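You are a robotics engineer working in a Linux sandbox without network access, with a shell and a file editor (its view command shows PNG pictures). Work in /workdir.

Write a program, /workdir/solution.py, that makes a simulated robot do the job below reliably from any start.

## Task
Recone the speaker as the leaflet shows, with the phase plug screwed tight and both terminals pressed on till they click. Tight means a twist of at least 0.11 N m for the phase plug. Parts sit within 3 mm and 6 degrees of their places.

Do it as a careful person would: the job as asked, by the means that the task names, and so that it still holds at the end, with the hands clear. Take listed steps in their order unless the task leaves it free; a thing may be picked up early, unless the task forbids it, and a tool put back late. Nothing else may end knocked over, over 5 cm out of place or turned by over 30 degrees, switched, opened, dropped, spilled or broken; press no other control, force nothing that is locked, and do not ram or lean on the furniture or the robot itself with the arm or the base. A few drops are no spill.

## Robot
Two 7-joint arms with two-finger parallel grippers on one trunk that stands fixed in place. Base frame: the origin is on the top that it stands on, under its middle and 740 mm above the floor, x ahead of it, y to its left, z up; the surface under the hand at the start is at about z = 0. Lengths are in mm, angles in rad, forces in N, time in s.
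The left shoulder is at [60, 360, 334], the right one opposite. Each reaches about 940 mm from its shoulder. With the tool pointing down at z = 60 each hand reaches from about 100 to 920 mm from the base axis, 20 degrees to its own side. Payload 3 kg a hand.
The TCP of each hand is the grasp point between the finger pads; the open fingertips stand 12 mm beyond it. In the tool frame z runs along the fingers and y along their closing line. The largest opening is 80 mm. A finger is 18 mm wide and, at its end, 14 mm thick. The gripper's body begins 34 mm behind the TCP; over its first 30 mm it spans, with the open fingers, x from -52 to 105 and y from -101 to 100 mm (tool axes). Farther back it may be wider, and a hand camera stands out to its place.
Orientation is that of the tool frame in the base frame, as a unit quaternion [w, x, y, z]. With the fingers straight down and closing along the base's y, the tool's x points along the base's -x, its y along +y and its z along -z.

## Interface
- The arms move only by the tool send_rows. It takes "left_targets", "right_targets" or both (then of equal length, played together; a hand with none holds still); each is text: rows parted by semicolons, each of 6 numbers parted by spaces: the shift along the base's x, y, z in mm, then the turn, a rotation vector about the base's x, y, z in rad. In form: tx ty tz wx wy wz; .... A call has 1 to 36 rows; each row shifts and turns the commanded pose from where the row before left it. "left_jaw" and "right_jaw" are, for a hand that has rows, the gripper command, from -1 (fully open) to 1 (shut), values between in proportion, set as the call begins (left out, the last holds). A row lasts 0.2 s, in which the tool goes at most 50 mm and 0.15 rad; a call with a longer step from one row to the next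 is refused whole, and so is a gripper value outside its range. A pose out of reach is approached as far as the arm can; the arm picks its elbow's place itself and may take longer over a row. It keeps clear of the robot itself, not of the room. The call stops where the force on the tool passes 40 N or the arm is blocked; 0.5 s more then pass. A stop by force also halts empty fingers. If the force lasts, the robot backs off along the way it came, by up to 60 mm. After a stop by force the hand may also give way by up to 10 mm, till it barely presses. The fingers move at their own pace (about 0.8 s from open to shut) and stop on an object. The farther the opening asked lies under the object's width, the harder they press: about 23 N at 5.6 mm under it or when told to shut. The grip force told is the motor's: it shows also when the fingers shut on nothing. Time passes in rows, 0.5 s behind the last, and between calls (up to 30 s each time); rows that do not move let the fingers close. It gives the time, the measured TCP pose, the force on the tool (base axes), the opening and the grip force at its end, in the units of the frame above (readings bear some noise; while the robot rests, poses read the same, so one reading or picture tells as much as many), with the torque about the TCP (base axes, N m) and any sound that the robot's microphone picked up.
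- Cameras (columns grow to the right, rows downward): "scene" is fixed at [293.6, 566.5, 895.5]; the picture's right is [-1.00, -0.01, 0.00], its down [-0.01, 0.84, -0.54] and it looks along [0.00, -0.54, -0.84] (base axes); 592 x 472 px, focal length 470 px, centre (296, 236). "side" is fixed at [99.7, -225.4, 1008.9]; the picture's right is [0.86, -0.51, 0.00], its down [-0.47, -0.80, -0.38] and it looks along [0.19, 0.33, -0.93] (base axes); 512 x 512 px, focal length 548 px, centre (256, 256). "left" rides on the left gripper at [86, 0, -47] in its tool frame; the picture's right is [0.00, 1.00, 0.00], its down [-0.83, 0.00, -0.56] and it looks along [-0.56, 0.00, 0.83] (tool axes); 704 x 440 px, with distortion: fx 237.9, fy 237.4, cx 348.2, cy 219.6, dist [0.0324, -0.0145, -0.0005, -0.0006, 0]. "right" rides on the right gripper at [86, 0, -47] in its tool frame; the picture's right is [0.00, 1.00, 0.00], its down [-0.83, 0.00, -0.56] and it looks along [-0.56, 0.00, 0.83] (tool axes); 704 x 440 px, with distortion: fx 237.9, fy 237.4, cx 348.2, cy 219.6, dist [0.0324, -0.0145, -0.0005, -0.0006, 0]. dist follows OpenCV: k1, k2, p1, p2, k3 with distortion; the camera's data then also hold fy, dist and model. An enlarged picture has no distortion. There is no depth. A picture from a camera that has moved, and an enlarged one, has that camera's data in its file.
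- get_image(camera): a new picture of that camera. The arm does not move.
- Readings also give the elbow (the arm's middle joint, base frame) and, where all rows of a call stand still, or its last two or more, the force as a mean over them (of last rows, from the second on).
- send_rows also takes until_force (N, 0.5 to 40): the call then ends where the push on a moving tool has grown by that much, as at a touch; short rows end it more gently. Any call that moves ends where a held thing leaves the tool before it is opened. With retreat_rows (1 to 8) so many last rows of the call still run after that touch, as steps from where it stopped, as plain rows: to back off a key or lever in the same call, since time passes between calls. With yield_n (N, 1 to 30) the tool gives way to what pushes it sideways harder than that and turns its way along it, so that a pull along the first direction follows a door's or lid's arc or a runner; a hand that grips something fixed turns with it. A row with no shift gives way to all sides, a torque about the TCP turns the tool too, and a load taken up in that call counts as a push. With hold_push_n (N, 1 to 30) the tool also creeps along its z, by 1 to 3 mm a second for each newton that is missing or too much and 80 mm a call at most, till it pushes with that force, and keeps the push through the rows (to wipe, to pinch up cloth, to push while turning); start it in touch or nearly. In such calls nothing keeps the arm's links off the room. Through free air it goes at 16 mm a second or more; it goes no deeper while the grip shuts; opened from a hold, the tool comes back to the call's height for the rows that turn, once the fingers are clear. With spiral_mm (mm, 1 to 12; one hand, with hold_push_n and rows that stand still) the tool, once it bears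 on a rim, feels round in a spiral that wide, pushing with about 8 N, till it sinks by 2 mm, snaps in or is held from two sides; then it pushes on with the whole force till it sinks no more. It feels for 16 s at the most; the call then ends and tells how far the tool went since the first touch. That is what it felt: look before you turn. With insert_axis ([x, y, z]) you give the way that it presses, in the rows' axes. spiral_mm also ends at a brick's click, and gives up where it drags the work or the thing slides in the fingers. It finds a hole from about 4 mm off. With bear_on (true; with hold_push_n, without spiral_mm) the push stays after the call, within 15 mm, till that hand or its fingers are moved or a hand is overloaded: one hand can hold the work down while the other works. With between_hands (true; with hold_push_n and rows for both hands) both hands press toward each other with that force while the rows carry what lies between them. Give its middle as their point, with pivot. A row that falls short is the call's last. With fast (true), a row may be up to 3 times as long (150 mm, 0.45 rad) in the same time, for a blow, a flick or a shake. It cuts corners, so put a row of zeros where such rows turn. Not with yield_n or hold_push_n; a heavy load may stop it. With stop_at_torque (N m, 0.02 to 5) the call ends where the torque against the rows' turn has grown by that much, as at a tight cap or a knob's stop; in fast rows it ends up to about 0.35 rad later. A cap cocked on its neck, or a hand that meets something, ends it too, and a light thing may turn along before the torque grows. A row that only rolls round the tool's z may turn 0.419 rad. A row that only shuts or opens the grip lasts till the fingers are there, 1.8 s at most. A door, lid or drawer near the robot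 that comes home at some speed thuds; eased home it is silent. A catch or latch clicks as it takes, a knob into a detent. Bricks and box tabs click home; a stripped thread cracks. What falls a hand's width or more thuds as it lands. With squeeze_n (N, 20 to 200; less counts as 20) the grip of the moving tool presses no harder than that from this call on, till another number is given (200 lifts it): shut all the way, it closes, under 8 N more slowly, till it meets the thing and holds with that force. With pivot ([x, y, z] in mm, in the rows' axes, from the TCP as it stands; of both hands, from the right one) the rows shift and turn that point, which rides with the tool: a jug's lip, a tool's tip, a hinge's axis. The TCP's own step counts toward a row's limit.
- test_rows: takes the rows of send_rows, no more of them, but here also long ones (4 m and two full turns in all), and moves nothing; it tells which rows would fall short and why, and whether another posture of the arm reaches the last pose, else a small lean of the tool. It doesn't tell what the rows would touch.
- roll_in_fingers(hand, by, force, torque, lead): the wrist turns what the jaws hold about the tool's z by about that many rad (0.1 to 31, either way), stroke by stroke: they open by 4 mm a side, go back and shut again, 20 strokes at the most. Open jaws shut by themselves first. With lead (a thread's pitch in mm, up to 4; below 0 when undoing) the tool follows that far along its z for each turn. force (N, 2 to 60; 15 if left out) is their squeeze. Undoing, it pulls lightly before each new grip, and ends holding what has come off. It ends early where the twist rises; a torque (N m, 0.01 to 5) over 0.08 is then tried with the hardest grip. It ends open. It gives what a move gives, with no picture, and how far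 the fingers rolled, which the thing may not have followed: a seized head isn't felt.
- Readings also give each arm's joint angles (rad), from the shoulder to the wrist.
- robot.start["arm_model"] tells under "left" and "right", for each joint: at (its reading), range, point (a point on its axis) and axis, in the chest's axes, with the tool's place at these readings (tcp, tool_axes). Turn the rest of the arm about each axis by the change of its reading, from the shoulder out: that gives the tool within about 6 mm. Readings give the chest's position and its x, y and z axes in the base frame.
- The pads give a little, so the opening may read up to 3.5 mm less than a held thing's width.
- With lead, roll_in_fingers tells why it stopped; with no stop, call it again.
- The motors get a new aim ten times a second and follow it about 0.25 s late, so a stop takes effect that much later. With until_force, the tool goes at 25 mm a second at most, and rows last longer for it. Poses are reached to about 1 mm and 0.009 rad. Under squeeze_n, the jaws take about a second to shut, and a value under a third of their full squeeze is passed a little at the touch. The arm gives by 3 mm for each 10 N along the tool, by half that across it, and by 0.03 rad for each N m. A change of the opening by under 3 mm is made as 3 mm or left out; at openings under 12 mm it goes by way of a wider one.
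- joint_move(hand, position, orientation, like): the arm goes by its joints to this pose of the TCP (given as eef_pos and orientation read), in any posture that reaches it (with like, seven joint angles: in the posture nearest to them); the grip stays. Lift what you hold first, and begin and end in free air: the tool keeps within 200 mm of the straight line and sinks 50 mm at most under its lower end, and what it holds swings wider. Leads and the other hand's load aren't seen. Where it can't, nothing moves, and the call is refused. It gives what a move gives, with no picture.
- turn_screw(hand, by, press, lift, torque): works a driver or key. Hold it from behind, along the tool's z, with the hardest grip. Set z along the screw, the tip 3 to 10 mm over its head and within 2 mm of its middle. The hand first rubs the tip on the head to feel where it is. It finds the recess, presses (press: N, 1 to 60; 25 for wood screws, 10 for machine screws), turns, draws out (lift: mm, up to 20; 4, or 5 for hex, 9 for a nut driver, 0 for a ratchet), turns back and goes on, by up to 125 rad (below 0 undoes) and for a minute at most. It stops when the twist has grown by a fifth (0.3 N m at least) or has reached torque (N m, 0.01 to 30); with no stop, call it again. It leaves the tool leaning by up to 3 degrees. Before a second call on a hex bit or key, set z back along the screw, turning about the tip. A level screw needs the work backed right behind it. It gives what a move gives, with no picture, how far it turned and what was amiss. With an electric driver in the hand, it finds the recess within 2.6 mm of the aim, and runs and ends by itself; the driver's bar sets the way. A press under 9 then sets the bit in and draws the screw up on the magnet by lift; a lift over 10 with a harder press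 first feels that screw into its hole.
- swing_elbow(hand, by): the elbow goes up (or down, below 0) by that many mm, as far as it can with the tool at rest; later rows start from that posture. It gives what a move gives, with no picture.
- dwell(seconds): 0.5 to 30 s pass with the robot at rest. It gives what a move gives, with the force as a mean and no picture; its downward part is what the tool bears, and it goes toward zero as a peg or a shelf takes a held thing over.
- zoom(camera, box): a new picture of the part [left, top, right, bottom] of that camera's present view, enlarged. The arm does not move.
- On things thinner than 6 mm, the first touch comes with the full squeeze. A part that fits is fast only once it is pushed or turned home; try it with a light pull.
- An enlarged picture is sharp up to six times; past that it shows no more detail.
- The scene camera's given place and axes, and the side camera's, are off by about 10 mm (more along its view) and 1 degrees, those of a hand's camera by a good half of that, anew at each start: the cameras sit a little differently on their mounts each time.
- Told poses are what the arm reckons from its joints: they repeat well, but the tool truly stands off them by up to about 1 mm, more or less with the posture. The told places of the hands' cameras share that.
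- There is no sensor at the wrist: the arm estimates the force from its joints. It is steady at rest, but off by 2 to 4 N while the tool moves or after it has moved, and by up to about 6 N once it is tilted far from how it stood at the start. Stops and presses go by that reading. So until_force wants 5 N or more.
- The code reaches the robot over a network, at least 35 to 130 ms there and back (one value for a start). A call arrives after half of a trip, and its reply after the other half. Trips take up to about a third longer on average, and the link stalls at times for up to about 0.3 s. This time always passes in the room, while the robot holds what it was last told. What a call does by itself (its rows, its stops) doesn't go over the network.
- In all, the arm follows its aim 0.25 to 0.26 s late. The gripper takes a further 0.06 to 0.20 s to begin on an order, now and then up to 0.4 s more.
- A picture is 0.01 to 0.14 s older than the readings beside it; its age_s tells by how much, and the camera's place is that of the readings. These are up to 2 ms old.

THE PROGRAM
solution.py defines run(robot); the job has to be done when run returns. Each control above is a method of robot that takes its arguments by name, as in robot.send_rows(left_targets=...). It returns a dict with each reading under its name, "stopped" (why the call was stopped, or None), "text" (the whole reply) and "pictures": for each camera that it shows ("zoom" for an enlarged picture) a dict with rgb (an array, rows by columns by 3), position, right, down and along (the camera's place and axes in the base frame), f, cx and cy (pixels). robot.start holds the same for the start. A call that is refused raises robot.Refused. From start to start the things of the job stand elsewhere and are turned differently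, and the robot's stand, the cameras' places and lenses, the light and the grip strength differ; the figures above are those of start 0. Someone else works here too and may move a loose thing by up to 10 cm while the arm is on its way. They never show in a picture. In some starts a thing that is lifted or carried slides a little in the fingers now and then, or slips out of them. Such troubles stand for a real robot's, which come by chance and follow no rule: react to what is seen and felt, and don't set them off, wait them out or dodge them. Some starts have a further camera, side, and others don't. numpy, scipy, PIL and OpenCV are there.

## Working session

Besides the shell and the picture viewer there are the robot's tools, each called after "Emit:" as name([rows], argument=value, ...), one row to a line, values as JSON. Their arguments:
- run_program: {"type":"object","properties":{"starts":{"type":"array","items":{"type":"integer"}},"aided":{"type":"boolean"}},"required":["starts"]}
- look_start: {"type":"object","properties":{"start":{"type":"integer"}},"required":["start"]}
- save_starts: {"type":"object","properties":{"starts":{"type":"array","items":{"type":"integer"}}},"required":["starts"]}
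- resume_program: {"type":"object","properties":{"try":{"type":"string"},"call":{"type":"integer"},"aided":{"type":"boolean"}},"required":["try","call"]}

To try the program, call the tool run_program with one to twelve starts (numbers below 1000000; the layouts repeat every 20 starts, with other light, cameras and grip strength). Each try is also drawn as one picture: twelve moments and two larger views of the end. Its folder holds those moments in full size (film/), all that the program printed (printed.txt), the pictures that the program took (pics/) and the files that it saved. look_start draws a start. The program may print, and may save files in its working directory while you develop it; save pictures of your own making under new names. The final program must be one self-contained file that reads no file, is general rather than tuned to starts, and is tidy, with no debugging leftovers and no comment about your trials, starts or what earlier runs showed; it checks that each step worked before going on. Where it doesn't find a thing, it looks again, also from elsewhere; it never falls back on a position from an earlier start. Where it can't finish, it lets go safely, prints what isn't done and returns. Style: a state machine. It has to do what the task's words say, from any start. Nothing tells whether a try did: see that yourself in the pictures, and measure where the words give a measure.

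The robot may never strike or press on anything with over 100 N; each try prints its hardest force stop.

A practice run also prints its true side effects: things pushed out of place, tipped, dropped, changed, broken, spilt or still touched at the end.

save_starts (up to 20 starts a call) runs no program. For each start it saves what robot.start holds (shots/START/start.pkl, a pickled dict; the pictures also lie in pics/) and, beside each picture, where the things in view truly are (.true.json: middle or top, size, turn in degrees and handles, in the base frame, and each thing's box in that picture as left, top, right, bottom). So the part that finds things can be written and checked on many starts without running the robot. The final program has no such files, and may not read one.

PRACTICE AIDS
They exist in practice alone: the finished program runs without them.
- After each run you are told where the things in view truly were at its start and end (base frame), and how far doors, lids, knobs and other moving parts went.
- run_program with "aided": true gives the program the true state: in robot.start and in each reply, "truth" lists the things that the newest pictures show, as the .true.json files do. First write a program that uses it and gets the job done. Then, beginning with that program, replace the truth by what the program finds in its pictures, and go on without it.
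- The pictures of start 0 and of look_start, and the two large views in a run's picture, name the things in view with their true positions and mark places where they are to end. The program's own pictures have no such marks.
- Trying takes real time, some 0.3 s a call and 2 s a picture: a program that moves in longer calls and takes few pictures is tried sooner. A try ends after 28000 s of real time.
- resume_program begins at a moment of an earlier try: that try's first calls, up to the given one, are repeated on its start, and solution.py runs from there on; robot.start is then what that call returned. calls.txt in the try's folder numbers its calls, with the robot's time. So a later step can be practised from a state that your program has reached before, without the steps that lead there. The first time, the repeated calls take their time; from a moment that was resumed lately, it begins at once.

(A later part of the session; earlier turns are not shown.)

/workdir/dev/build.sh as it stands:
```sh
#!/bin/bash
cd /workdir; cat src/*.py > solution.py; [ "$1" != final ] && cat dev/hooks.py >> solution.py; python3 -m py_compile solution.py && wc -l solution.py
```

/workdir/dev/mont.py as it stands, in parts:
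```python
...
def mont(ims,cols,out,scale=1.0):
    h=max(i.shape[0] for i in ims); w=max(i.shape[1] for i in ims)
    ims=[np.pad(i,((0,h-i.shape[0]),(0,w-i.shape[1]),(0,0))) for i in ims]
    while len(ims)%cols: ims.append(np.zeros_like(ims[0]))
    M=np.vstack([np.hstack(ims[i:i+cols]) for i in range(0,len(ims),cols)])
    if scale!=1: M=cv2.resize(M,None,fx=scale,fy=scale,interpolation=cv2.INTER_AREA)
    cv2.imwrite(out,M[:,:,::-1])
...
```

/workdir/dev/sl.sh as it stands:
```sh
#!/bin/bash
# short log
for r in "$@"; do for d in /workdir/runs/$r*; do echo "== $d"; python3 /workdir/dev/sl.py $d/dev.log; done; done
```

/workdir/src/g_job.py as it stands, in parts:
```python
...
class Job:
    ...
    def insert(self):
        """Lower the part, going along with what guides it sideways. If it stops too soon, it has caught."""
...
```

Emit:
run_program(starts=[700,701,702,703,704,705,706,707,708,709])

```text
start 700: the program ran to its end; ended at 819 s after 529 calls; force stops 0; side effects: none; picture: runs/034_start700/film.png
truly, at the start (base frame, mm): voice coil middle [250.0, 218.0, 30.0], turned -88.0 degrees; yellow spider middle [423.0, -151.0, 11.0], turned -100.0 degrees; paper cone middle [354.0, 321.0, 20.0], turned -88.0 degrees; cork gasket middle [430.0, -271.0, 11.0], turned -100.0 degrees; cork gasket middle [377.0, -261.0, 11.0], turned -100.0 degrees; cork gasket middle [323.0, -252.0, 11.0], turned -100.0 degrees; cork gasket middle [270.0, -242.0, 11.0], turned -100.0 degrees; phase plug middle [228.0, 295.0, 18.0], turned -82.0 degrees; red terminal middle [102.0, -102.0, 8.0], turned -92.0 degrees; black terminal middle [277.0, -111.0, 13.0], turned 54.0 degrees; recone leaflet middle [610.0, 75.0, 133.0], turned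 -90.0 degrees; speaker basket middle [340.0, 65.0, 43.0], turned -90.0 degrees; green parts tray middle [333.0, 302.0, 9.0], turned -88.0 degrees; cream parts tray middle [353.0, -202.0, 7.0], turned -100.0 degrees; red grille cloth middle [436.0, 557.0, 21.0], its own corners [[453.0, 646.0, 1.0], [517.0, 549.0, 1.0], [337.0, 503.0, 1.0], [368.0, 551.0, 37.0]], 23% lying open
truly, at the end (base frame, mm): voice coil middle [357.0, 64.0, 37.0], turned -111.0 degrees; yellow spider middle [357.0, 65.0, 50.0], turned -82.0 degrees; paper cone middle [357.0, 64.0, 71.0], turned -89.0 degrees; cork gasket middle [284.0, 67.0, 88.0], turned 88.0 degrees; cork gasket middle [428.0, 62.0, 88.0], turned -91.0 degrees; cork gasket middle [355.0, -8.0, 88.0], turned 178.0 degrees; cork gasket middle [357.0, 137.0, 88.0], turned -1.0 degrees; phase plug middle [356.0, 64.0, 82.0], turned -33.0 degrees; red terminal middle [245.0, 47.0, 44.0], turned 147.0 degrees; black terminal middle [246.0, 87.0, 44.0], turned -124.0 degrees; red grille cloth middle [436.0, 557.0, 21.0], its own corners [[453.0, 646.0, 1.0], [517.0, 549.0, 1.0], [337.0, 503.0, 1.0], [368.0, 551.0, 37.0]], 23% lying open; cream parts tray middle [353.0, -202.0, 7.0], turned -100.0 degrees; green parts tray middle [333.0, 302.0, 9.0], turned -88.0 degrees

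start 701: the program ran to its end; ended at 899 s after 550 calls; force stops 0; side effects: none; picture: runs/034_start701/film.png
truly, at the start (base frame, mm): voice coil middle [260.0, 228.0, 30.0], turned -90.0 degrees; yellow spider middle [414.0, -123.0, 11.0], turned -90.0 degrees; paper cone middle [367.0, 328.0, 20.0], turned -90.0 degrees; cork gasket middle [442.0, -239.0, 11.0], turned -90.0 degrees; cork gasket middle [388.0, -240.0, 11.0], turned -90.0 degrees; cork gasket middle [334.0, -240.0, 11.0], turned -90.0 degrees; cork gasket middle [280.0, -240.0, 11.0], turned -90.0 degrees; phase plug middle [246.0, 360.0, 18.0], turned 76.0 degrees; red terminal middle [241.0, -145.0, 13.0], turned 179.0 degrees; black terminal middle [169.0, -210.0, 8.0], turned 104.0 degrees; recone leaflet middle [607.0, 15.0, 133.0], turned -92.0 degrees; cream parts tray middle [354.0, -186.0, 7.0], turned -90.0 degrees; green parts tray middle [345.0, 310.0, 9.0], turned -90.0 degrees; speaker basket middle [340.0, 65.0, 43.0], turned -90.0 degrees; red grille cloth middle [436.0, 557.0, 21.0], its own corners [[453.0, 646.0, 1.0], [517.0, 550.0, 1.0], [337.0, 503.0, 1.0], [367.0, 551.0, 37.0]], 23% lying open
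truly, at the end (base frame, mm): voice coil middle [356.0, 65.0, 37.0], turned -110.0 degrees; yellow spider middle [357.0, 65.0, 50.0], turned -81.0 degrees; paper cone middle [356.0, 65.0, 71.0], turned -101.0 degrees; cork gasket middle [283.0, 66.0, 88.0], turned 88.0 degrees; cork gasket middle [429.0, 62.0, 88.0], turned -91.0 degrees; cork gasket middle [358.0, 137.0, 88.0], turned -1.0 degrees; cork gasket middle [356.0, -7.0, 88.0], turned 178.0 degrees; phase plug middle [357.0, 64.0, 82.0], turned -2.0 degrees; red terminal middle [245.0, 46.0, 44.0], turned 144.0 degrees; black terminal middle [246.0, 86.0, 44.0], turned -157.0 degrees; red grille cloth middle [436.0, 557.0, 21.0], its own corners [[453.0, 646.0, 1.0], [517.0, 550.0, 1.0], [337.0, 503.0, 1.0], [367.0, 551.0, 37.0]], 23% lying open; green parts tray middle [345.0, 310.0, 9.0], turned -90.0 degrees; cream parts tray middle [354.0, -186.0, 7.0], turned -90.0 degrees

start 702: the program ran to its end; ended at 805 s after 501 calls; force stops 0; side effects: none; picture: runs/034_start702/film.png
truly, at the start (base frame, mm): voice coil middle [260.0, 228.0, 30.0], turned -90.0 degrees; yellow spider middle [422.0, -112.0, 11.0], turned -88.0 degrees; paper cone middle [367.0, 328.0, 20.0], turned -90.0 degrees; cork gasket middle [453.0, -227.0, 11.0], turned -88.0 degrees; cork gasket middle [399.0, -229.0, 11.0], turned -88.0 degrees; cork gasket middle [345.0, -230.0, 11.0], turned -88.0 degrees; cork gasket middle [291.0, -232.0, 11.0], turned -88.0 degrees; phase plug middle [253.0, 298.0, 36.0], turned -90.0 degrees; red terminal middle [281.0, -70.0, 13.0], turned -13.0 degrees; black terminal middle [202.0, -141.0, 8.0], turned -25.0 degrees; recone leaflet middle [605.0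, 78.0, 133.0], turned -90.0 degrees; cream parts tray middle [363.0, -176.0, 7.0], turned -88.0 degrees; speaker basket middle [340.0, 65.0, 43.0], turned -90.0 degrees; green parts tray middle [345.0, 310.0, 9.0], turned -90.0 degrees; red grille cloth middle [436.0, 557.0, 21.0], its own corners [[453.0, 646.0, 1.0], [517.0, 549.0, 1.0], [337.0, 503.0, 1.0], [368.0, 551.0, 37.0]], 23% lying open
truly, at the end (base frame, mm): voice coil middle [357.0, 65.0, 37.0], turned -110.0 degrees; yellow spider middle [357.0, 65.0, 50.0], turned -30.0 degrees; paper cone middle [357.0, 65.0, 71.0], turned -90.0 degrees; cork gasket middle [285.0, 65.0, 88.0], turned 91.0 degrees; cork gasket middle [429.0, 64.0, 88.0], turned -90.0 degrees; cork gasket middle [357.0, 137.0, 88.0], turned 0.0 degrees; cork gasket middle [356.0, -7.0, 88.0], turned 180.0 degrees; phase plug middle [357.0, 65.0, 82.0], turned -120.0 degrees; red terminal middle [246.0, 45.0, 44.0], turned -1.0 degrees; black terminal middle [246.0, 85.0, 44.0], turned -141.0 degrees; red grille cloth middle [436.0, 557.0, 21.0], its own corners [[453.0, 646.0, 1.0], [517.0, 549.0, 1.0], [337.0, 503.0, 1.0], [368.0, 551.0, 37.0]], 23% lying open; green parts tray middle [345.0, 310.0, 9.0], turned -90.0 degrees; cream parts tray middle [363.0, -176.0, 7.0], turned -88.0 degrees; recone leaflet middle [605.0, 78.0, 133.0], turned -90.0 degrees

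start 703: the program ran to its end; ended at 969 s after 568 calls; force stops 0; side effects: none; picture: runs/034_start703/film.png
truly, at the start (base frame, mm): voice coil middle [259.0, 222.0, 30.0], turned -90.0 degrees; yellow spider middle [405.0, -128.0, 11.0], turned -90.0 degrees; paper cone middle [380.0, 262.0, 20.0], turned 4.0 degrees; cork gasket middle [433.0, -244.0, 11.0], turned -90.0 degrees; cork gasket middle [379.0, -244.0, 11.0], turned -90.0 degrees; cork gasket middle [325.0, -244.0, 11.0], turned -90.0 degrees; cork gasket middle [271.0, -244.0, 11.0], turned -90.0 degrees; phase plug middle [252.0, 347.0, 18.0], turned 66.0 degrees; red terminal middle [184.0, -175.0, 8.0], turned -106.0 degrees; black terminal middle [261.0, -155.0, 13.0], turned -113.0 degrees; recone leaflet middle [611.0, 77.0, 133.0], turned -89.0 degrees; speaker basket middle [340.0, 65.0, 43.0], turned -90.0 degrees; cream parts tray middle [345.0, -190.0, 7.0], turned -90.0 degrees; green parts tray middle [344.0, 304.0, 9.0], turned -90.0 degrees
truly, at the end (base frame, mm): voice coil middle [357.0, 65.0, 37.0], turned -111.0 degrees; yellow spider middle [358.0, 65.0, 50.0], turned -80.0 degrees; paper cone middle [358.0, 66.0, 71.0], turned -6.0 degrees; cork gasket middle [285.0, 66.0, 88.0], turned 89.0 degrees; cork gasket middle [430.0, 64.0, 88.0], turned -91.0 degrees; cork gasket middle [358.0, 138.0, 88.0], turned -1.0 degrees; cork gasket middle [357.0, -6.0, 88.0], turned 179.0 degrees; phase plug middle [357.0, 65.0, 82.0], turned -36.0 degrees; red terminal middle [246.0, 45.0, 44.0], turned -35.0 degrees; black terminal middle [246.0, 85.0, 44.0], turned -50.0 degrees; red grille cloth middle [436.0, 557.0, 21.0], its own corners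 [[453.0, 646.0, 1.0], [517.0, 549.0, 1.0], [337.0, 503.0, 1.0], [368.0, 551.0, 37.0]], 23% lying open; green parts tray middle [344.0, 304.0, 9.0], turned -90.0 degrees; cream parts tray middle [345.0, -190.0, 7.0], turned -90.0 degrees; recone leaflet middle [611.0, 77.0, 133.0], turned -89.0 degrees

start 704: the program ran to its end; ended at 842 s after 529 calls; force stops 0; side effects: none; picture: runs/034_start704/film.png
truly, at the start (base frame, mm): voice coil middle [260.0, 228.0, 30.0], turned -90.0 degrees; yellow spider middle [407.0, -120.0, 11.0], turned -91.0 degrees; paper cone middle [367.0, 328.0, 20.0], turned -90.0 degrees; cork gasket middle [434.0, -237.0, 11.0], turned -91.0 degrees; cork gasket middle [380.0, -236.0, 11.0], turned -91.0 degrees; cork gasket middle [326.0, -236.0, 11.0], turned -91.0 degrees; cork gasket middle [273.0, -234.0, 11.0], turned 89.0 degrees; phase plug middle [259.0, 370.0, 18.0], turned -49.0 degrees; red terminal middle [125.0, -106.0, 8.0], turned 109.0 degrees; black terminal middle [113.0, -144.0, 8.0], turned 13.0 degrees; recone leaflet middle [601.0, 53.0, 133.0], turned -87.0 degrees; cream parts tray middle [347.0, -182.0, 7.0], turned -91.0 degrees; green parts tray middle [345.0, 310.0, 9.0], turned -90.0 degrees; red grille cloth middle [436.0, 557.0, 21.0], its own corners [[453.0, 646.0, 1.0], [517.0, 549.0, 1.0], [337.0, 503.0, 1.0], [368.0, 551.0, 37.0]], 23% lying open; speaker basket middle [340.0, 65.0, 43.0], turned -90.0 degrees
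truly, at the end (base frame, mm): voice coil middle [357.0, 64.0, 37.0], turned -109.0 degrees; yellow spider middle [357.0, 64.0, 50.0], turned -101.0 degrees; paper cone middle [357.0, 63.0, 71.0], turned -101.0 degrees; cork gasket middle [284.0, 65.0, 88.0], turned 89.0 degrees; cork gasket middle [429.0, 63.0, 88.0], turned -90.0 degrees; cork gasket middle [357.0, 136.0, 88.0], turned -1.0 degrees; cork gasket middle [356.0, -9.0, 88.0], turned 180.0 degrees; phase plug middle [357.0, 65.0, 82.0], turned -96.0 degrees; red terminal middle [246.0, 45.0, 44.0], turned 154.0 degrees; black terminal middle [246.0, 85.0, 44.0], turned -33.0 degrees; red grille cloth middle [436.0, 557.0, 21.0], its own corners [[453.0, 646.0, 1.0], [517.0, 549.0, 1.0], [337.0, 503.0, 1.0], [368.0, 551.0, 37.0]], 23% lying open; green parts tray middle [345.0, 310.0, 9.0], turned -90.0 degrees; cream parts tray middle [347.0, -182.0, 7.0], turned -91.0 degrees

start 705: the program ran to its end; ended at 860 s after 534 calls; force stops 0; side effects: none; picture: runs/034_start705/film.png
truly, at the start (base frame, mm): voice coil middle [260.0, 228.0, 30.0], turned -90.0 degrees; yellow spider middle [421.0, -133.0, 11.0], turned -91.0 degrees; paper cone middle [367.0, 328.0, 20.0], turned -90.0 degrees; cork gasket middle [447.0, -249.0, 11.0], turned -91.0 degrees; cork gasket middle [393.0, -248.0, 11.0], turned -91.0 degrees; cork gasket middle [339.0, -247.0, 11.0], turned -91.0 degrees; cork gasket middle [285.0, -246.0, 11.0], turned -91.0 degrees; phase plug middle [266.0, 335.0, 18.0], turned 29.0 degrees; red terminal middle [253.0, -163.0, 13.0], turned 75.0 degrees; black terminal middle [175.0, -133.0, 8.0], turned 67.0 degrees; recone leaflet middle [610.0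, 75.0, 133.0], turned -90.0 degrees; speaker basket middle [340.0, 65.0, 43.0], turned -90.0 degrees; green parts tray middle [345.0, 310.0, 9.0], turned -90.0 degrees; cream parts tray middle [360.0, -193.0, 7.0], turned -91.0 degrees
truly, at the end (base frame, mm): voice coil middle [356.0, 65.0, 37.0], turned -109.0 degrees; yellow spider middle [357.0, 64.0, 50.0], turned -71.0 degrees; paper cone middle [356.0, 65.0, 71.0], turned -100.0 degrees; cork gasket middle [284.0, 65.0, 88.0], turned 89.0 degrees; cork gasket middle [428.0, 65.0, 88.0], turned -90.0 degrees; cork gasket middle [357.0, 138.0, 88.0], turned 0.0 degrees; cork gasket middle [357.0, -7.0, 88.0], turned 179.0 degrees; phase plug middle [356.0, 65.0, 82.0], turned -176.0 degrees; red terminal middle [245.0, 45.0, 44.0], turned -21.0 degrees; black terminal middle [246.0, 85.0, 44.0], turned -179.0 degrees; red grille cloth middle [436.0, 557.0, 21.0], its own corners [[453.0, 646.0, 1.0], [517.0, 550.0, 1.0], [337.0, 503.0, 1.0], [367.0, 551.0, 37.0]], 23% lying open; green parts tray middle [345.0, 310.0, 9.0], turned -90.0 degrees; cream parts tray middle [360.0, -193.0, 7.0], turned -91.0 degrees

start 706: the program ran to its end; ended at 912 s after 562 calls; force stops 0; side effects: none; picture: runs/034_start706/film.png
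truly, at the start (base frame, mm): voice coil middle [260.0, 228.0, 30.0], turned -90.0 degrees; yellow spider middle [405.0, -110.0, 11.0], turned -88.0 degrees; paper cone middle [367.0, 328.0, 20.0], turned -90.0 degrees; cork gasket middle [437.0, -225.0, 11.0], turned -88.0 degrees; cork gasket middle [383.0, -227.0, 11.0], turned -88.0 degrees; cork gasket middle [329.0, -229.0, 11.0], turned -88.0 degrees; cork gasket middle [275.0, -231.0, 11.0], turned -88.0 degrees; phase plug middle [253.0, 298.0, 36.0], turned -90.0 degrees; red terminal middle [157.0, -116.0, 8.0], turned -16.0 degrees; black terminal middle [134.0, -210.0, 8.0], turned -123.0 degrees; recone leaflet middle [602.0, 43.0, 133.0], turned -88.0 degrees; cream parts tray middle [347.0, -174.0, 7.0], turned -88.0 degrees
truly, at the end (base frame, mm): voice coil middle [357.0, 64.0, 37.0], turned -110.0 degrees; yellow spider middle [357.0, 64.0, 50.0], turned -91.0 degrees; paper cone middle [357.0, 64.0, 71.0], turned -101.0 degrees; cork gasket middle [429.0, 61.0, 88.0], turned -92.0 degrees; cork gasket middle [354.0, -8.0, 88.0], turned 178.0 degrees; cork gasket middle [285.0, 66.0, 88.0], turned 88.0 degrees; cork gasket middle [360.0, 136.0, 88.0], turned -2.0 degrees; phase plug middle [357.0, 64.0, 82.0], turned -78.0 degrees; red terminal middle [245.0, 47.0, 44.0], turned 161.0 degrees; black terminal middle [246.0, 87.0, 44.0], turned -127.0 degrees; red grille cloth middle [436.0, 557.0, 21.0], its own corners [[453.0, 646.0, 1.0], [517.0, 549.0, 1.0], [337.0, 503.0, 1.0], [368.0, 551.0, 37.0]], 23% lying open; green parts tray middle [345.0, 310.0, 9.0], turned -90.0 degrees; cream parts tray middle [347.0, -174.0, 7.0], turned -88.0 degrees

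start 707: the program ran to its end; ended at 792 s after 488 calls; force stops 0; side effects: none; picture: runs/034_start707/film.png
truly, at the start (base frame, mm): voice coil middle [260.0, 228.0, 30.0], turned -90.0 degrees; yellow spider middle [429.0, -126.0, 11.0], turned -94.0 degrees; paper cone middle [367.0, 328.0, 20.0], turned -90.0 degrees; cork gasket middle [449.0, -244.0, 11.0], turned -94.0 degrees; cork gasket middle [395.0, -240.0, 11.0], turned -94.0 degrees; cork gasket middle [341.0, -236.0, 11.0], turned -94.0 degrees; cork gasket middle [287.0, -233.0, 11.0], turned -94.0 degrees; phase plug middle [253.0, 298.0, 36.0], turned -90.0 degrees; red terminal middle [132.0, -152.0, 8.0], turned 78.0 degrees; black terminal middle [170.0, -210.0, 8.0], turned -131.0 degrees; recone leaflet middle [610.0, 75.0, 133.0], turned -90.0 degrees; cream parts tray middle [365.0, -184.0, 7.0], turned -94.0 degrees; speaker basket middle [340.0, 65.0, 43.0], turned -90.0 degrees; green parts tray middle [345.0, 310.0, 9.0], turned -90.0 degrees
truly, at the end (base frame, mm): voice coil middle [357.0, 65.0, 37.0], turned -111.0 degrees; yellow spider middle [356.0, 64.0, 50.0], turned -83.0 degrees; paper cone middle [356.0, 65.0, 71.0], turned -90.0 degrees; cork gasket middle [428.0, 64.0, 88.0], turned -90.0 degrees; cork gasket middle [356.0, -7.0, 88.0], turned -180.0 degrees; cork gasket middle [356.0, 137.0, 88.0], turned 0.0 degrees; cork gasket middle [284.0, 65.0, 88.0], turned 91.0 degrees; phase plug middle [356.0, 65.0, 82.0], turned -120.0 degrees; red terminal middle [245.0, 45.0, 44.0], turned -33.0 degrees; black terminal middle [245.0, 85.0, 44.0], turned -124.0 degrees; red grille cloth middle [436.0, 557.0, 21.0], its own corners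 [[453.0, 646.0, 1.0], [517.0, 550.0, 1.0], [337.0, 503.0, 1.0], [367.0, 551.0, 37.0]], 23% lying open; green parts tray middle [345.0, 310.0, 9.0], turned -90.0 degrees; cream parts tray middle [365.0, -184.0, 7.0], turned -94.0 degrees

start 708: the program ran to its end; ended at 592 s after 405 calls; force stops 0; side effects: none; picture: runs/034_start708/film.png
truly, at the start (base frame, mm): voice coil middle [260.0, 228.0, 30.0], turned -90.0 degrees; yellow spider middle [418.0, -136.0, 11.0], turned -97.0 degrees; paper cone middle [367.0, 328.0, 20.0], turned -90.0 degrees; cork gasket middle [432.0, -255.0, 11.0], turned -97.0 degrees; cork gasket middle [378.0, -248.0, 11.0], turned -97.0 degrees; cork gasket middle [325.0, -242.0, 11.0], turned -97.0 degrees; cork gasket middle [271.0, -235.0, 11.0], turned -97.0 degrees; phase plug middle [239.0, 337.0, 18.0], turned -96.0 degrees; red terminal middle [159.0, -181.0, 8.0], turned -75.0 degrees; black terminal middle [267.0, -135.0, 13.0], turned 26.0 degrees; recone leaflet middle [610.0, 75.0, 133.0], turned -90.0 degrees; cream parts tray middle [351.0, -191.0, 7.0], turned -97.0 degrees; green parts tray middle [345.0, 310.0, 9.0], turned -90.0 degrees; speaker basket middle [340.0, 65.0, 43.0], turned -90.0 degrees; red grille cloth middle [436.0, 557.0, 21.0], its own corners [[453.0, 646.0, 1.0], [517.0, 549.0, 1.0], [337.0, 503.0, 1.0], [368.0, 551.0, 37.0]], 23% lying open
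truly, at the end (base frame, mm): voice coil middle [357.0, 65.0, 37.0], turned -110.0 degrees; yellow spider middle [357.0, 66.0, 50.0], turned -76.0 degrees; paper cone middle [357.0, 65.0, 71.0], turned -90.0 degrees; cork gasket middle [358.0, -8.0, 88.0], turned 180.0 degrees; cork gasket middle [429.0, 64.0, 88.0], turned -90.0 degrees; cork gasket middle [357.0, 138.0, 88.0], turned 0.0 degrees; cork gasket middle [285.0, 64.0, 88.0], turned 90.0 degrees; phase plug middle [364.0, 403.0, 18.0], turned 51.0 degrees; red terminal middle [159.0, -181.0, 8.0], turned -75.0 degrees; black terminal middle [267.0, -135.0, 13.0], turned 26.0 degrees; red grille cloth middle [436.0, 557.0, 21.0], its own corners [[453.0, 646.0, 1.0], [517.0, 549.0, 1.0], [337.0, 503.0, 1.0], [368.0, 551.0, 37.0]], 23% lying open; green parts tray middle [345.0, 310.0, 9.0], turned -90.0 degrees; cream parts tray middle [351.0, -191.0, 7.0], turned -97.0 degrees; recone leaflet middle [610.0, 75.0, 133.0], turned -90.0 degrees
Not done: phase plug, black terminal, red terminal

start 709: the program ran to its end; ended at 801 s after 497 calls; force stops 0; side effects: none; picture: runs/034_start709/film.png
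truly, at the start (base frame, mm): voice coil middle [269.0, 228.0, 30.0], turned -87.0 degrees; yellow spider middle [415.0, -129.0, 11.0], turned -90.0 degrees; paper cone middle [371.0, 334.0, 20.0], turned -87.0 degrees; cork gasket middle [442.0, -246.0, 11.0], turned -90.0 degrees; cork gasket middle [388.0, -245.0, 11.0], turned -90.0 degrees; cork gasket middle [334.0, -245.0, 11.0], turned -90.0 degrees; cork gasket middle [252.0, -256.0, 11.0], turned 105.0 degrees; phase plug middle [258.0, 297.0, 36.0], turned -87.0 degrees; red terminal middle [115.0, -112.0, 8.0], turned 99.0 degrees; black terminal middle [247.0, -97.0, 13.0], turned -144.0 degrees; cream parts tray middle [355.0, -191.0, 7.0], turned -90.0 degrees; recone leaflet middle [600.0, 33.0, 133.0], turned -90.0 degrees; green parts tray middle [350.0, 314.0, 9.0], turned -87.0 degrees; speaker basket middle [340.0, 65.0, 43.0], turned -90.0 degrees; red grille cloth middle [436.0, 557.0, 21.0], its own corners [[453.0, 646.0, 1.0], [517.0, 550.0, 1.0], [337.0, 503.0, 1.0], [367.0, 551.0, 37.0]], 23% lying open
truly, at the end (base frame, mm): voice coil middle [357.0, 64.0, 37.0], turned -109.0 degrees; yellow spider middle [357.0, 65.0, 50.0], turned -81.0 degrees; paper cone middle [356.0, 65.0, 71.0], turned -87.0 degrees; cork gasket middle [356.0, -8.0, 88.0], turned 179.0 degrees; cork gasket middle [429.0, 64.0, 88.0], turned -91.0 degrees; cork gasket middle [357.0, 136.0, 88.0], turned -1.0 degrees; cork gasket middle [285.0, 65.0, 88.0], turned 89.0 degrees; phase plug middle [357.0, 64.0, 82.0], turned -108.0 degrees; red terminal middle [246.0, 46.0, 44.0], turned -32.0 degrees; black terminal middle [246.0, 86.0, 44.0], turned -133.0 degrees; red grille cloth middle [436.0, 557.0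, 21.0], its own corners [[453.0, 646.0, 1.0], [517.0, 550.0, 1.0], [337.0, 503.0, 1.0], [367.0, 551.0, 37.0]], 23% lying open; green parts tray middle [350.0, 314.0, 9.0], turned -87.0 degrees; cream parts tray middle [355.0, -191.0, 7.0], turned -90.0 degrees
```

View /workdir/runs/034_start708/film.png

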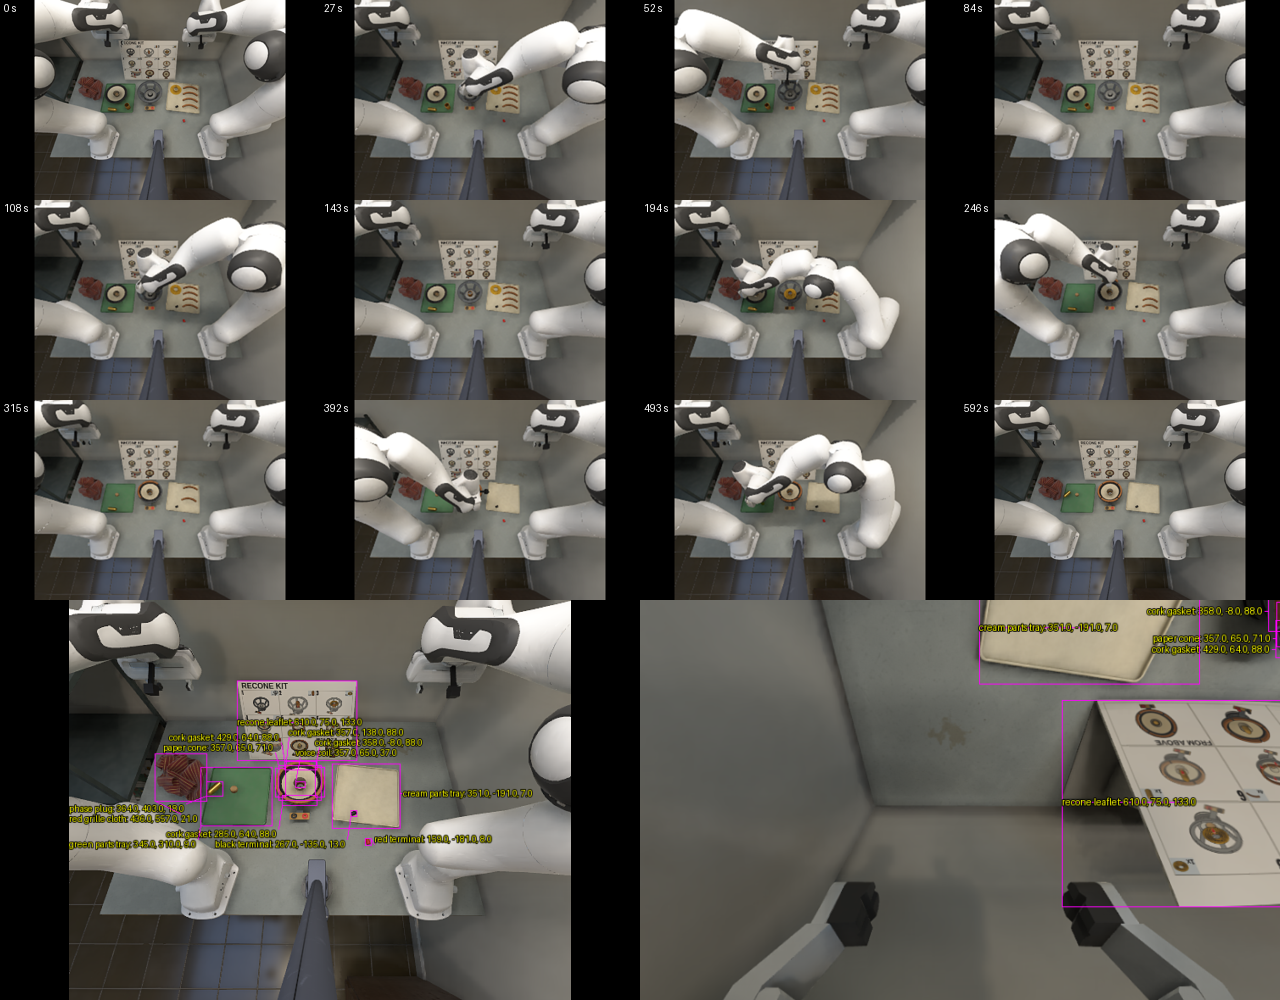

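```bash
cd /workdir && cp solution.py dev/final_034.py && wc -l runs/034_start708/calls.txt && sed -n '255,405p' runs/034_start708/calls.txt | cut -c1-130 | awk 'NR%1==0' | head -160 | cut -c1-90 | tail -150 | head -60; ls runs/034_start708/pics | tail -5
```

```text
405 runs/034_start708/calls.txt
256 364.5 s send_rows
257 364.6 s zoom
258 365.1 s zoom
259 367.1 s send_rows
260 367.4 s test_rows
261 369.2 s send_rows
262 369.3 s zoom
263 371.6 s send_rows
264 371.7 s zoom
265 372.7 s send_rows
266 373.9 s send_rows
267 375.5 s send_rows
268 376.9 s send_rows
269 377.0 s zoom
270 377.8 s test_rows
271 379.0 s send_rows
272 386.2 s send_rows
273 387.2 s send_rows
274 387.3 s zoom
275 389.1 s send_rows
276 389.2 s zoom
277 391.0 s send_rows
278 391.8 s send_rows
279 393.2 s send_rows
280 394.7 s send_rows
281 397.1 s send_rows
282 397.2 s zoom
283 399.5 s send_rows
284 399.7 s test_rows
285 407.5 s send_rows
286 409.3 s send_rows
287 411.8 s joint_move
288 412.1 s test_rows
289 418.7 s send_rows
290 418.8 s zoom
291 419.0 s zoom
292 420.2 s test_rows
293 425.4 s send_rows
294 425.5 s zoom
295 427.8 s send_rows
296 427.9 s zoom
297 428.9 s send_rows
298 430.7 s send_rows
299 432.3 s send_rows
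300 433.7 s send_rows
301 433.8 s zoom
302 434.4 s test_rows
303 439.0 s send_rows
304 439.1 s zoom
305 442.5 s send_rows
306 443.5 s send_rows
307 445.9 s send_rows
308 447.4 s send_rows
309 447.6 s test_rows
310 452.0 s send_rows
311 452.1 s zoom
312 452.3 s zoom
313 454.3 s send_rows
314 454.6 s test_rows
315 456.0 s send_rows
442_zoom.png
445_zoom.json
445_zoom.png
446_zoom.json
446_zoom.png
```

```bash
cd /workdir && dev/build.sh
```

```text
1946 solution.py
```

Emit:
run_program(starts=[708], aided=true)

```text
start 708: the program ran to its end; ended at 904 s after 550 calls; force stops 0; side effects: none; picture: runs/035_start708/film.png
truly, at the start (base frame, mm): voice coil middle [260.0, 228.0, 30.0], turned -90.0 degrees; yellow spider middle [418.0, -136.0, 11.0], turned -97.0 degrees; paper cone middle [367.0, 328.0, 20.0], turned -90.0 degrees; cork gasket middle [432.0, -255.0, 11.0], turned -97.0 degrees; cork gasket middle [378.0, -248.0, 11.0], turned -97.0 degrees; cork gasket middle [325.0, -242.0, 11.0], turned -97.0 degrees; cork gasket middle [271.0, -235.0, 11.0], turned -97.0 degrees; phase plug middle [239.0, 337.0, 18.0], turned -96.0 degrees; red terminal middle [159.0, -181.0, 8.0], turned -75.0 degrees; black terminal middle [267.0, -135.0, 13.0], turned 26.0 degrees; recone leaflet middle [610.0, 75.0, 133.0], turned -90.0 degrees; cream parts tray middle [351.0, -191.0, 7.0], turned -97.0 degrees; green parts tray middle [345.0, 310.0, 9.0], turned -90.0 degrees; speaker basket middle [340.0, 65.0, 43.0], turned -90.0 degrees; red grille cloth middle [436.0, 557.0, 21.0], its own corners [[453.0, 646.0, 1.0], [517.0, 549.0, 1.0], [337.0, 503.0, 1.0], [368.0, 551.0, 37.0]], 23% lying open
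truly, at the end (base frame, mm): voice coil middle [357.0, 66.0, 37.0], turned -117.0 degrees; yellow spider middle [357.0, 66.0, 50.0], turned -67.0 degrees; paper cone middle [357.0, 65.0, 71.0], turned -90.0 degrees; cork gasket middle [284.0, 65.0, 88.0], turned 89.0 degrees; cork gasket middle [428.0, 64.0, 88.0], turned -90.0 degrees; cork gasket middle [357.0, 137.0, 88.0], turned 0.0 degrees; cork gasket middle [357.0, -7.0, 88.0], turned 180.0 degrees; phase plug middle [357.0, 65.0, 82.0], turned 9.0 degrees; red terminal middle [246.0, 45.0, 44.0], turned -25.0 degrees; black terminal middle [246.0, 85.0, 44.0], turned -134.0 degrees; red grille cloth middle [436.0, 557.0, 21.0], its own corners [[453.0, 646.0, 1.0], [517.0, 549.0, 1.0], [337.0, 503.0, 1.0], [368.0, 551.0, 37.0]], 23% lying open; green parts tray middle [345.0, 310.0, 9.0], turned -90.0 degrees; cream parts tray middle [351.0, -191.0, 7.0], turned -97.0 degrees; recone leaflet middle [610.0, 75.0, 133.0], turned -90.0 degrees
```

```bash
cd /workdir && dev/sl.sh 035 | cut -c1-300; sed -n '316,405p' runs/034_start708/calls.txt | awk '{printf "%s:%s:%s ", $1,$2,substr($4,1,4)}'; echo; ls runs/034_start708/pics | grep png | tail -42 | tr '\n' ' '; cat runs/034_start708/pics/446_zoom.json; cat dev/mont.py
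```

```text
== /workdir/runs/035_start708
vc@70 Sr NO-sees ; R / s@133 R / c@183 R | L ; L ; L ; R / pp@394 Xr down rel ; Tr down rel ; Sr ca[-0.0] scr[-3.6!] / bt@631 / rt@638 Xl down rel ; Tl down rel ; Sl ca[-0.4] pr[-1.5!] / bt@758 ;~ SEARCH~ ; Tl down rel ; Sr ca[-0.7] pr[-1.9!] REVIEW ok ok ok ok FINISH
316:458.4:send 317:459.9:send 318:460.1:zoom 319:462.3:send 320:463.3:send 321:464.5:send 322:466.1:send 323:467.5:send 324:467.6:zoom 325:468.3:test 326:469.3:send 327:475.3:send 328:476.5:send 329:476.6:zoom 330:479.8:send 331:481.2:send 332:483.6:send 333:485.4:send 334:485.7:test 335:486.7:send 336:492.7:send 337:492.8:zoom 338:493.4:zoom 339:494.5:test 340:497.1:send 341:497.2:zoom 342:499.1:send 343:499.4:test 344:503.4:send 345:504.2:send 346:504.3:zoom 347:506.6:send 348:506.7:zoom 349:507.9:send 350:509.1:send 351:510.7:send 352:512.4:send 353:513.6:send 354:516.0:send 355:517.3:send 356:517.6:test 357:522.4:send 358:522.5:zoom 359:524.9:send 360:525.2:test 361:533.8:send 362:534.9:join 363:535.1:test 364:539.5:send 365:539.6:zoom 366:539.9:zoom 367:541.1:test 368:544.3:send 369:544.5:zoom 370:545.3:zoom 371:546.5:test 372:549.7:send 373:549.8:zoom 374:550.1:zoom 375:551.3:test 376:554.5:send 377:554.6:zoom 378:554.9:zoom 379:556.1:test 380:559.3:send 381:559.4:zoom 382:559.7:zoom 383:560.9:test 384:564.1:send 385:564.2:zoom 386:565.1:zoom 387:566.3:test 388:569.5:send 389:569.6:zoom 390:570.5:zoom 391:571.7:test 392:574.9:send 393:575.0:zoom 394:575.8:zoom 395:576.9:test 396:580.1:send 397:580.2:zoom 398:581.1:zoom 399:582.2:test 400:585.4:send 401:585.5:zoom 402:585.8:zoom 403:586.8:test 404:591.2:send 405:592.0:join 
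300_zoom.png 305_zoom.png 310_zoom.png 312_zoom.png 319_zoom.png 328_zoom.png 329_zoom.png 332_zoom.png 334_zoom.png 339_zoom.png 342_zoom.png 350_zoom.png 351_zoom.png 357_zoom.png 364_zoom.png 369_zoom.png 378_zoom.png 379_zoom.png 382_zoom.png 387_zoom.png 389_zoom.png 400_zoom.png 407_zoom.png 408_zoom.png 411_zoom.png 412_zoom.png 415_zoom.png 416_zoom.png 420_zoom.png 421_zoom.png 424_zoom.png 425_zoom.png 428_zoom.png 429_zoom.png 432_zoom.png 433_zoom.png 436_zoom.png 437_zoom.png 441_zoom.png 442_zoom.png 445_zoom.png 446_zoom.png {"position": [303.8, 454.7, 233.4], "right": [0.6416, 0.767, -0.0017], "down": [0.7212, -0.6026, 0.3414], "along": [0.2608, -0.2203, -0.9399], "f": 905.5, "cx": 344.9, "cy": 215.3, "age_s": 0.106}import sys,pickle,cv2,numpy as np
def mont(ims,cols,out,scale=1.0):
    h=max(i.shape[0] for i in ims); w=max(i.shape[1] for i in ims)
    ims=[np.pad(i,((0,h-i.shape[0]),(0,w-i.shape[1]),(0,0))) for i in ims]
    while len(ims)%cols: ims.append(np.zeros_like(ims[0]))
    M=np.vstack([np.hstack(ims[i:i+cols]) for i in range(0,len(ims),cols)])
    if scale!=1: M=cv2.resize(M,None,fx=scale,fy=scale,interpolation=cv2.INTER_AREA)
    cv2.imwrite(out,M[:,:,::-1])
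if __name__=='__main__':
    L=pickle.load(open(sys.argv[1],'rb'))
    idx=eval(sys.argv[2])
    mont([L[i]['pic']['rgb'] for i in idx],int(sys.argv[3]),'v/m.png',float(sys.argv[4]) if len(sys.argv)>4 else 1)
```

```bash
cd /workdir && cat > dev/pm.py <<'E'
import sys,glob,cv2,numpy as np
sys.path.insert(0,'dev')
from mont import mont
run,first,last,cols,scale=sys.argv[1],int(sys.argv[2]),int(sys.argv[3]),int(sys.argv[4]),float(sys.argv[5])
ims=[]
for f in sorted(glob.glob('runs/%s/pics/*.png'%run)):
    n=int(f.split('/')[-1].split('_')[0])
    if first<=n<=last:
        im=cv2.resize(cv2.imread(f)[:,:,::-1].copy(),(704,440)); cv2.putText(im,str(n),(5,35),0,1.3,(255,255,0),3); ims.append(im)
mont(ims,cols,'v/m.png',scale)
E
python3 dev/pm.py 034_start708 328 412 4 0.5
```

```text
(no output)
```

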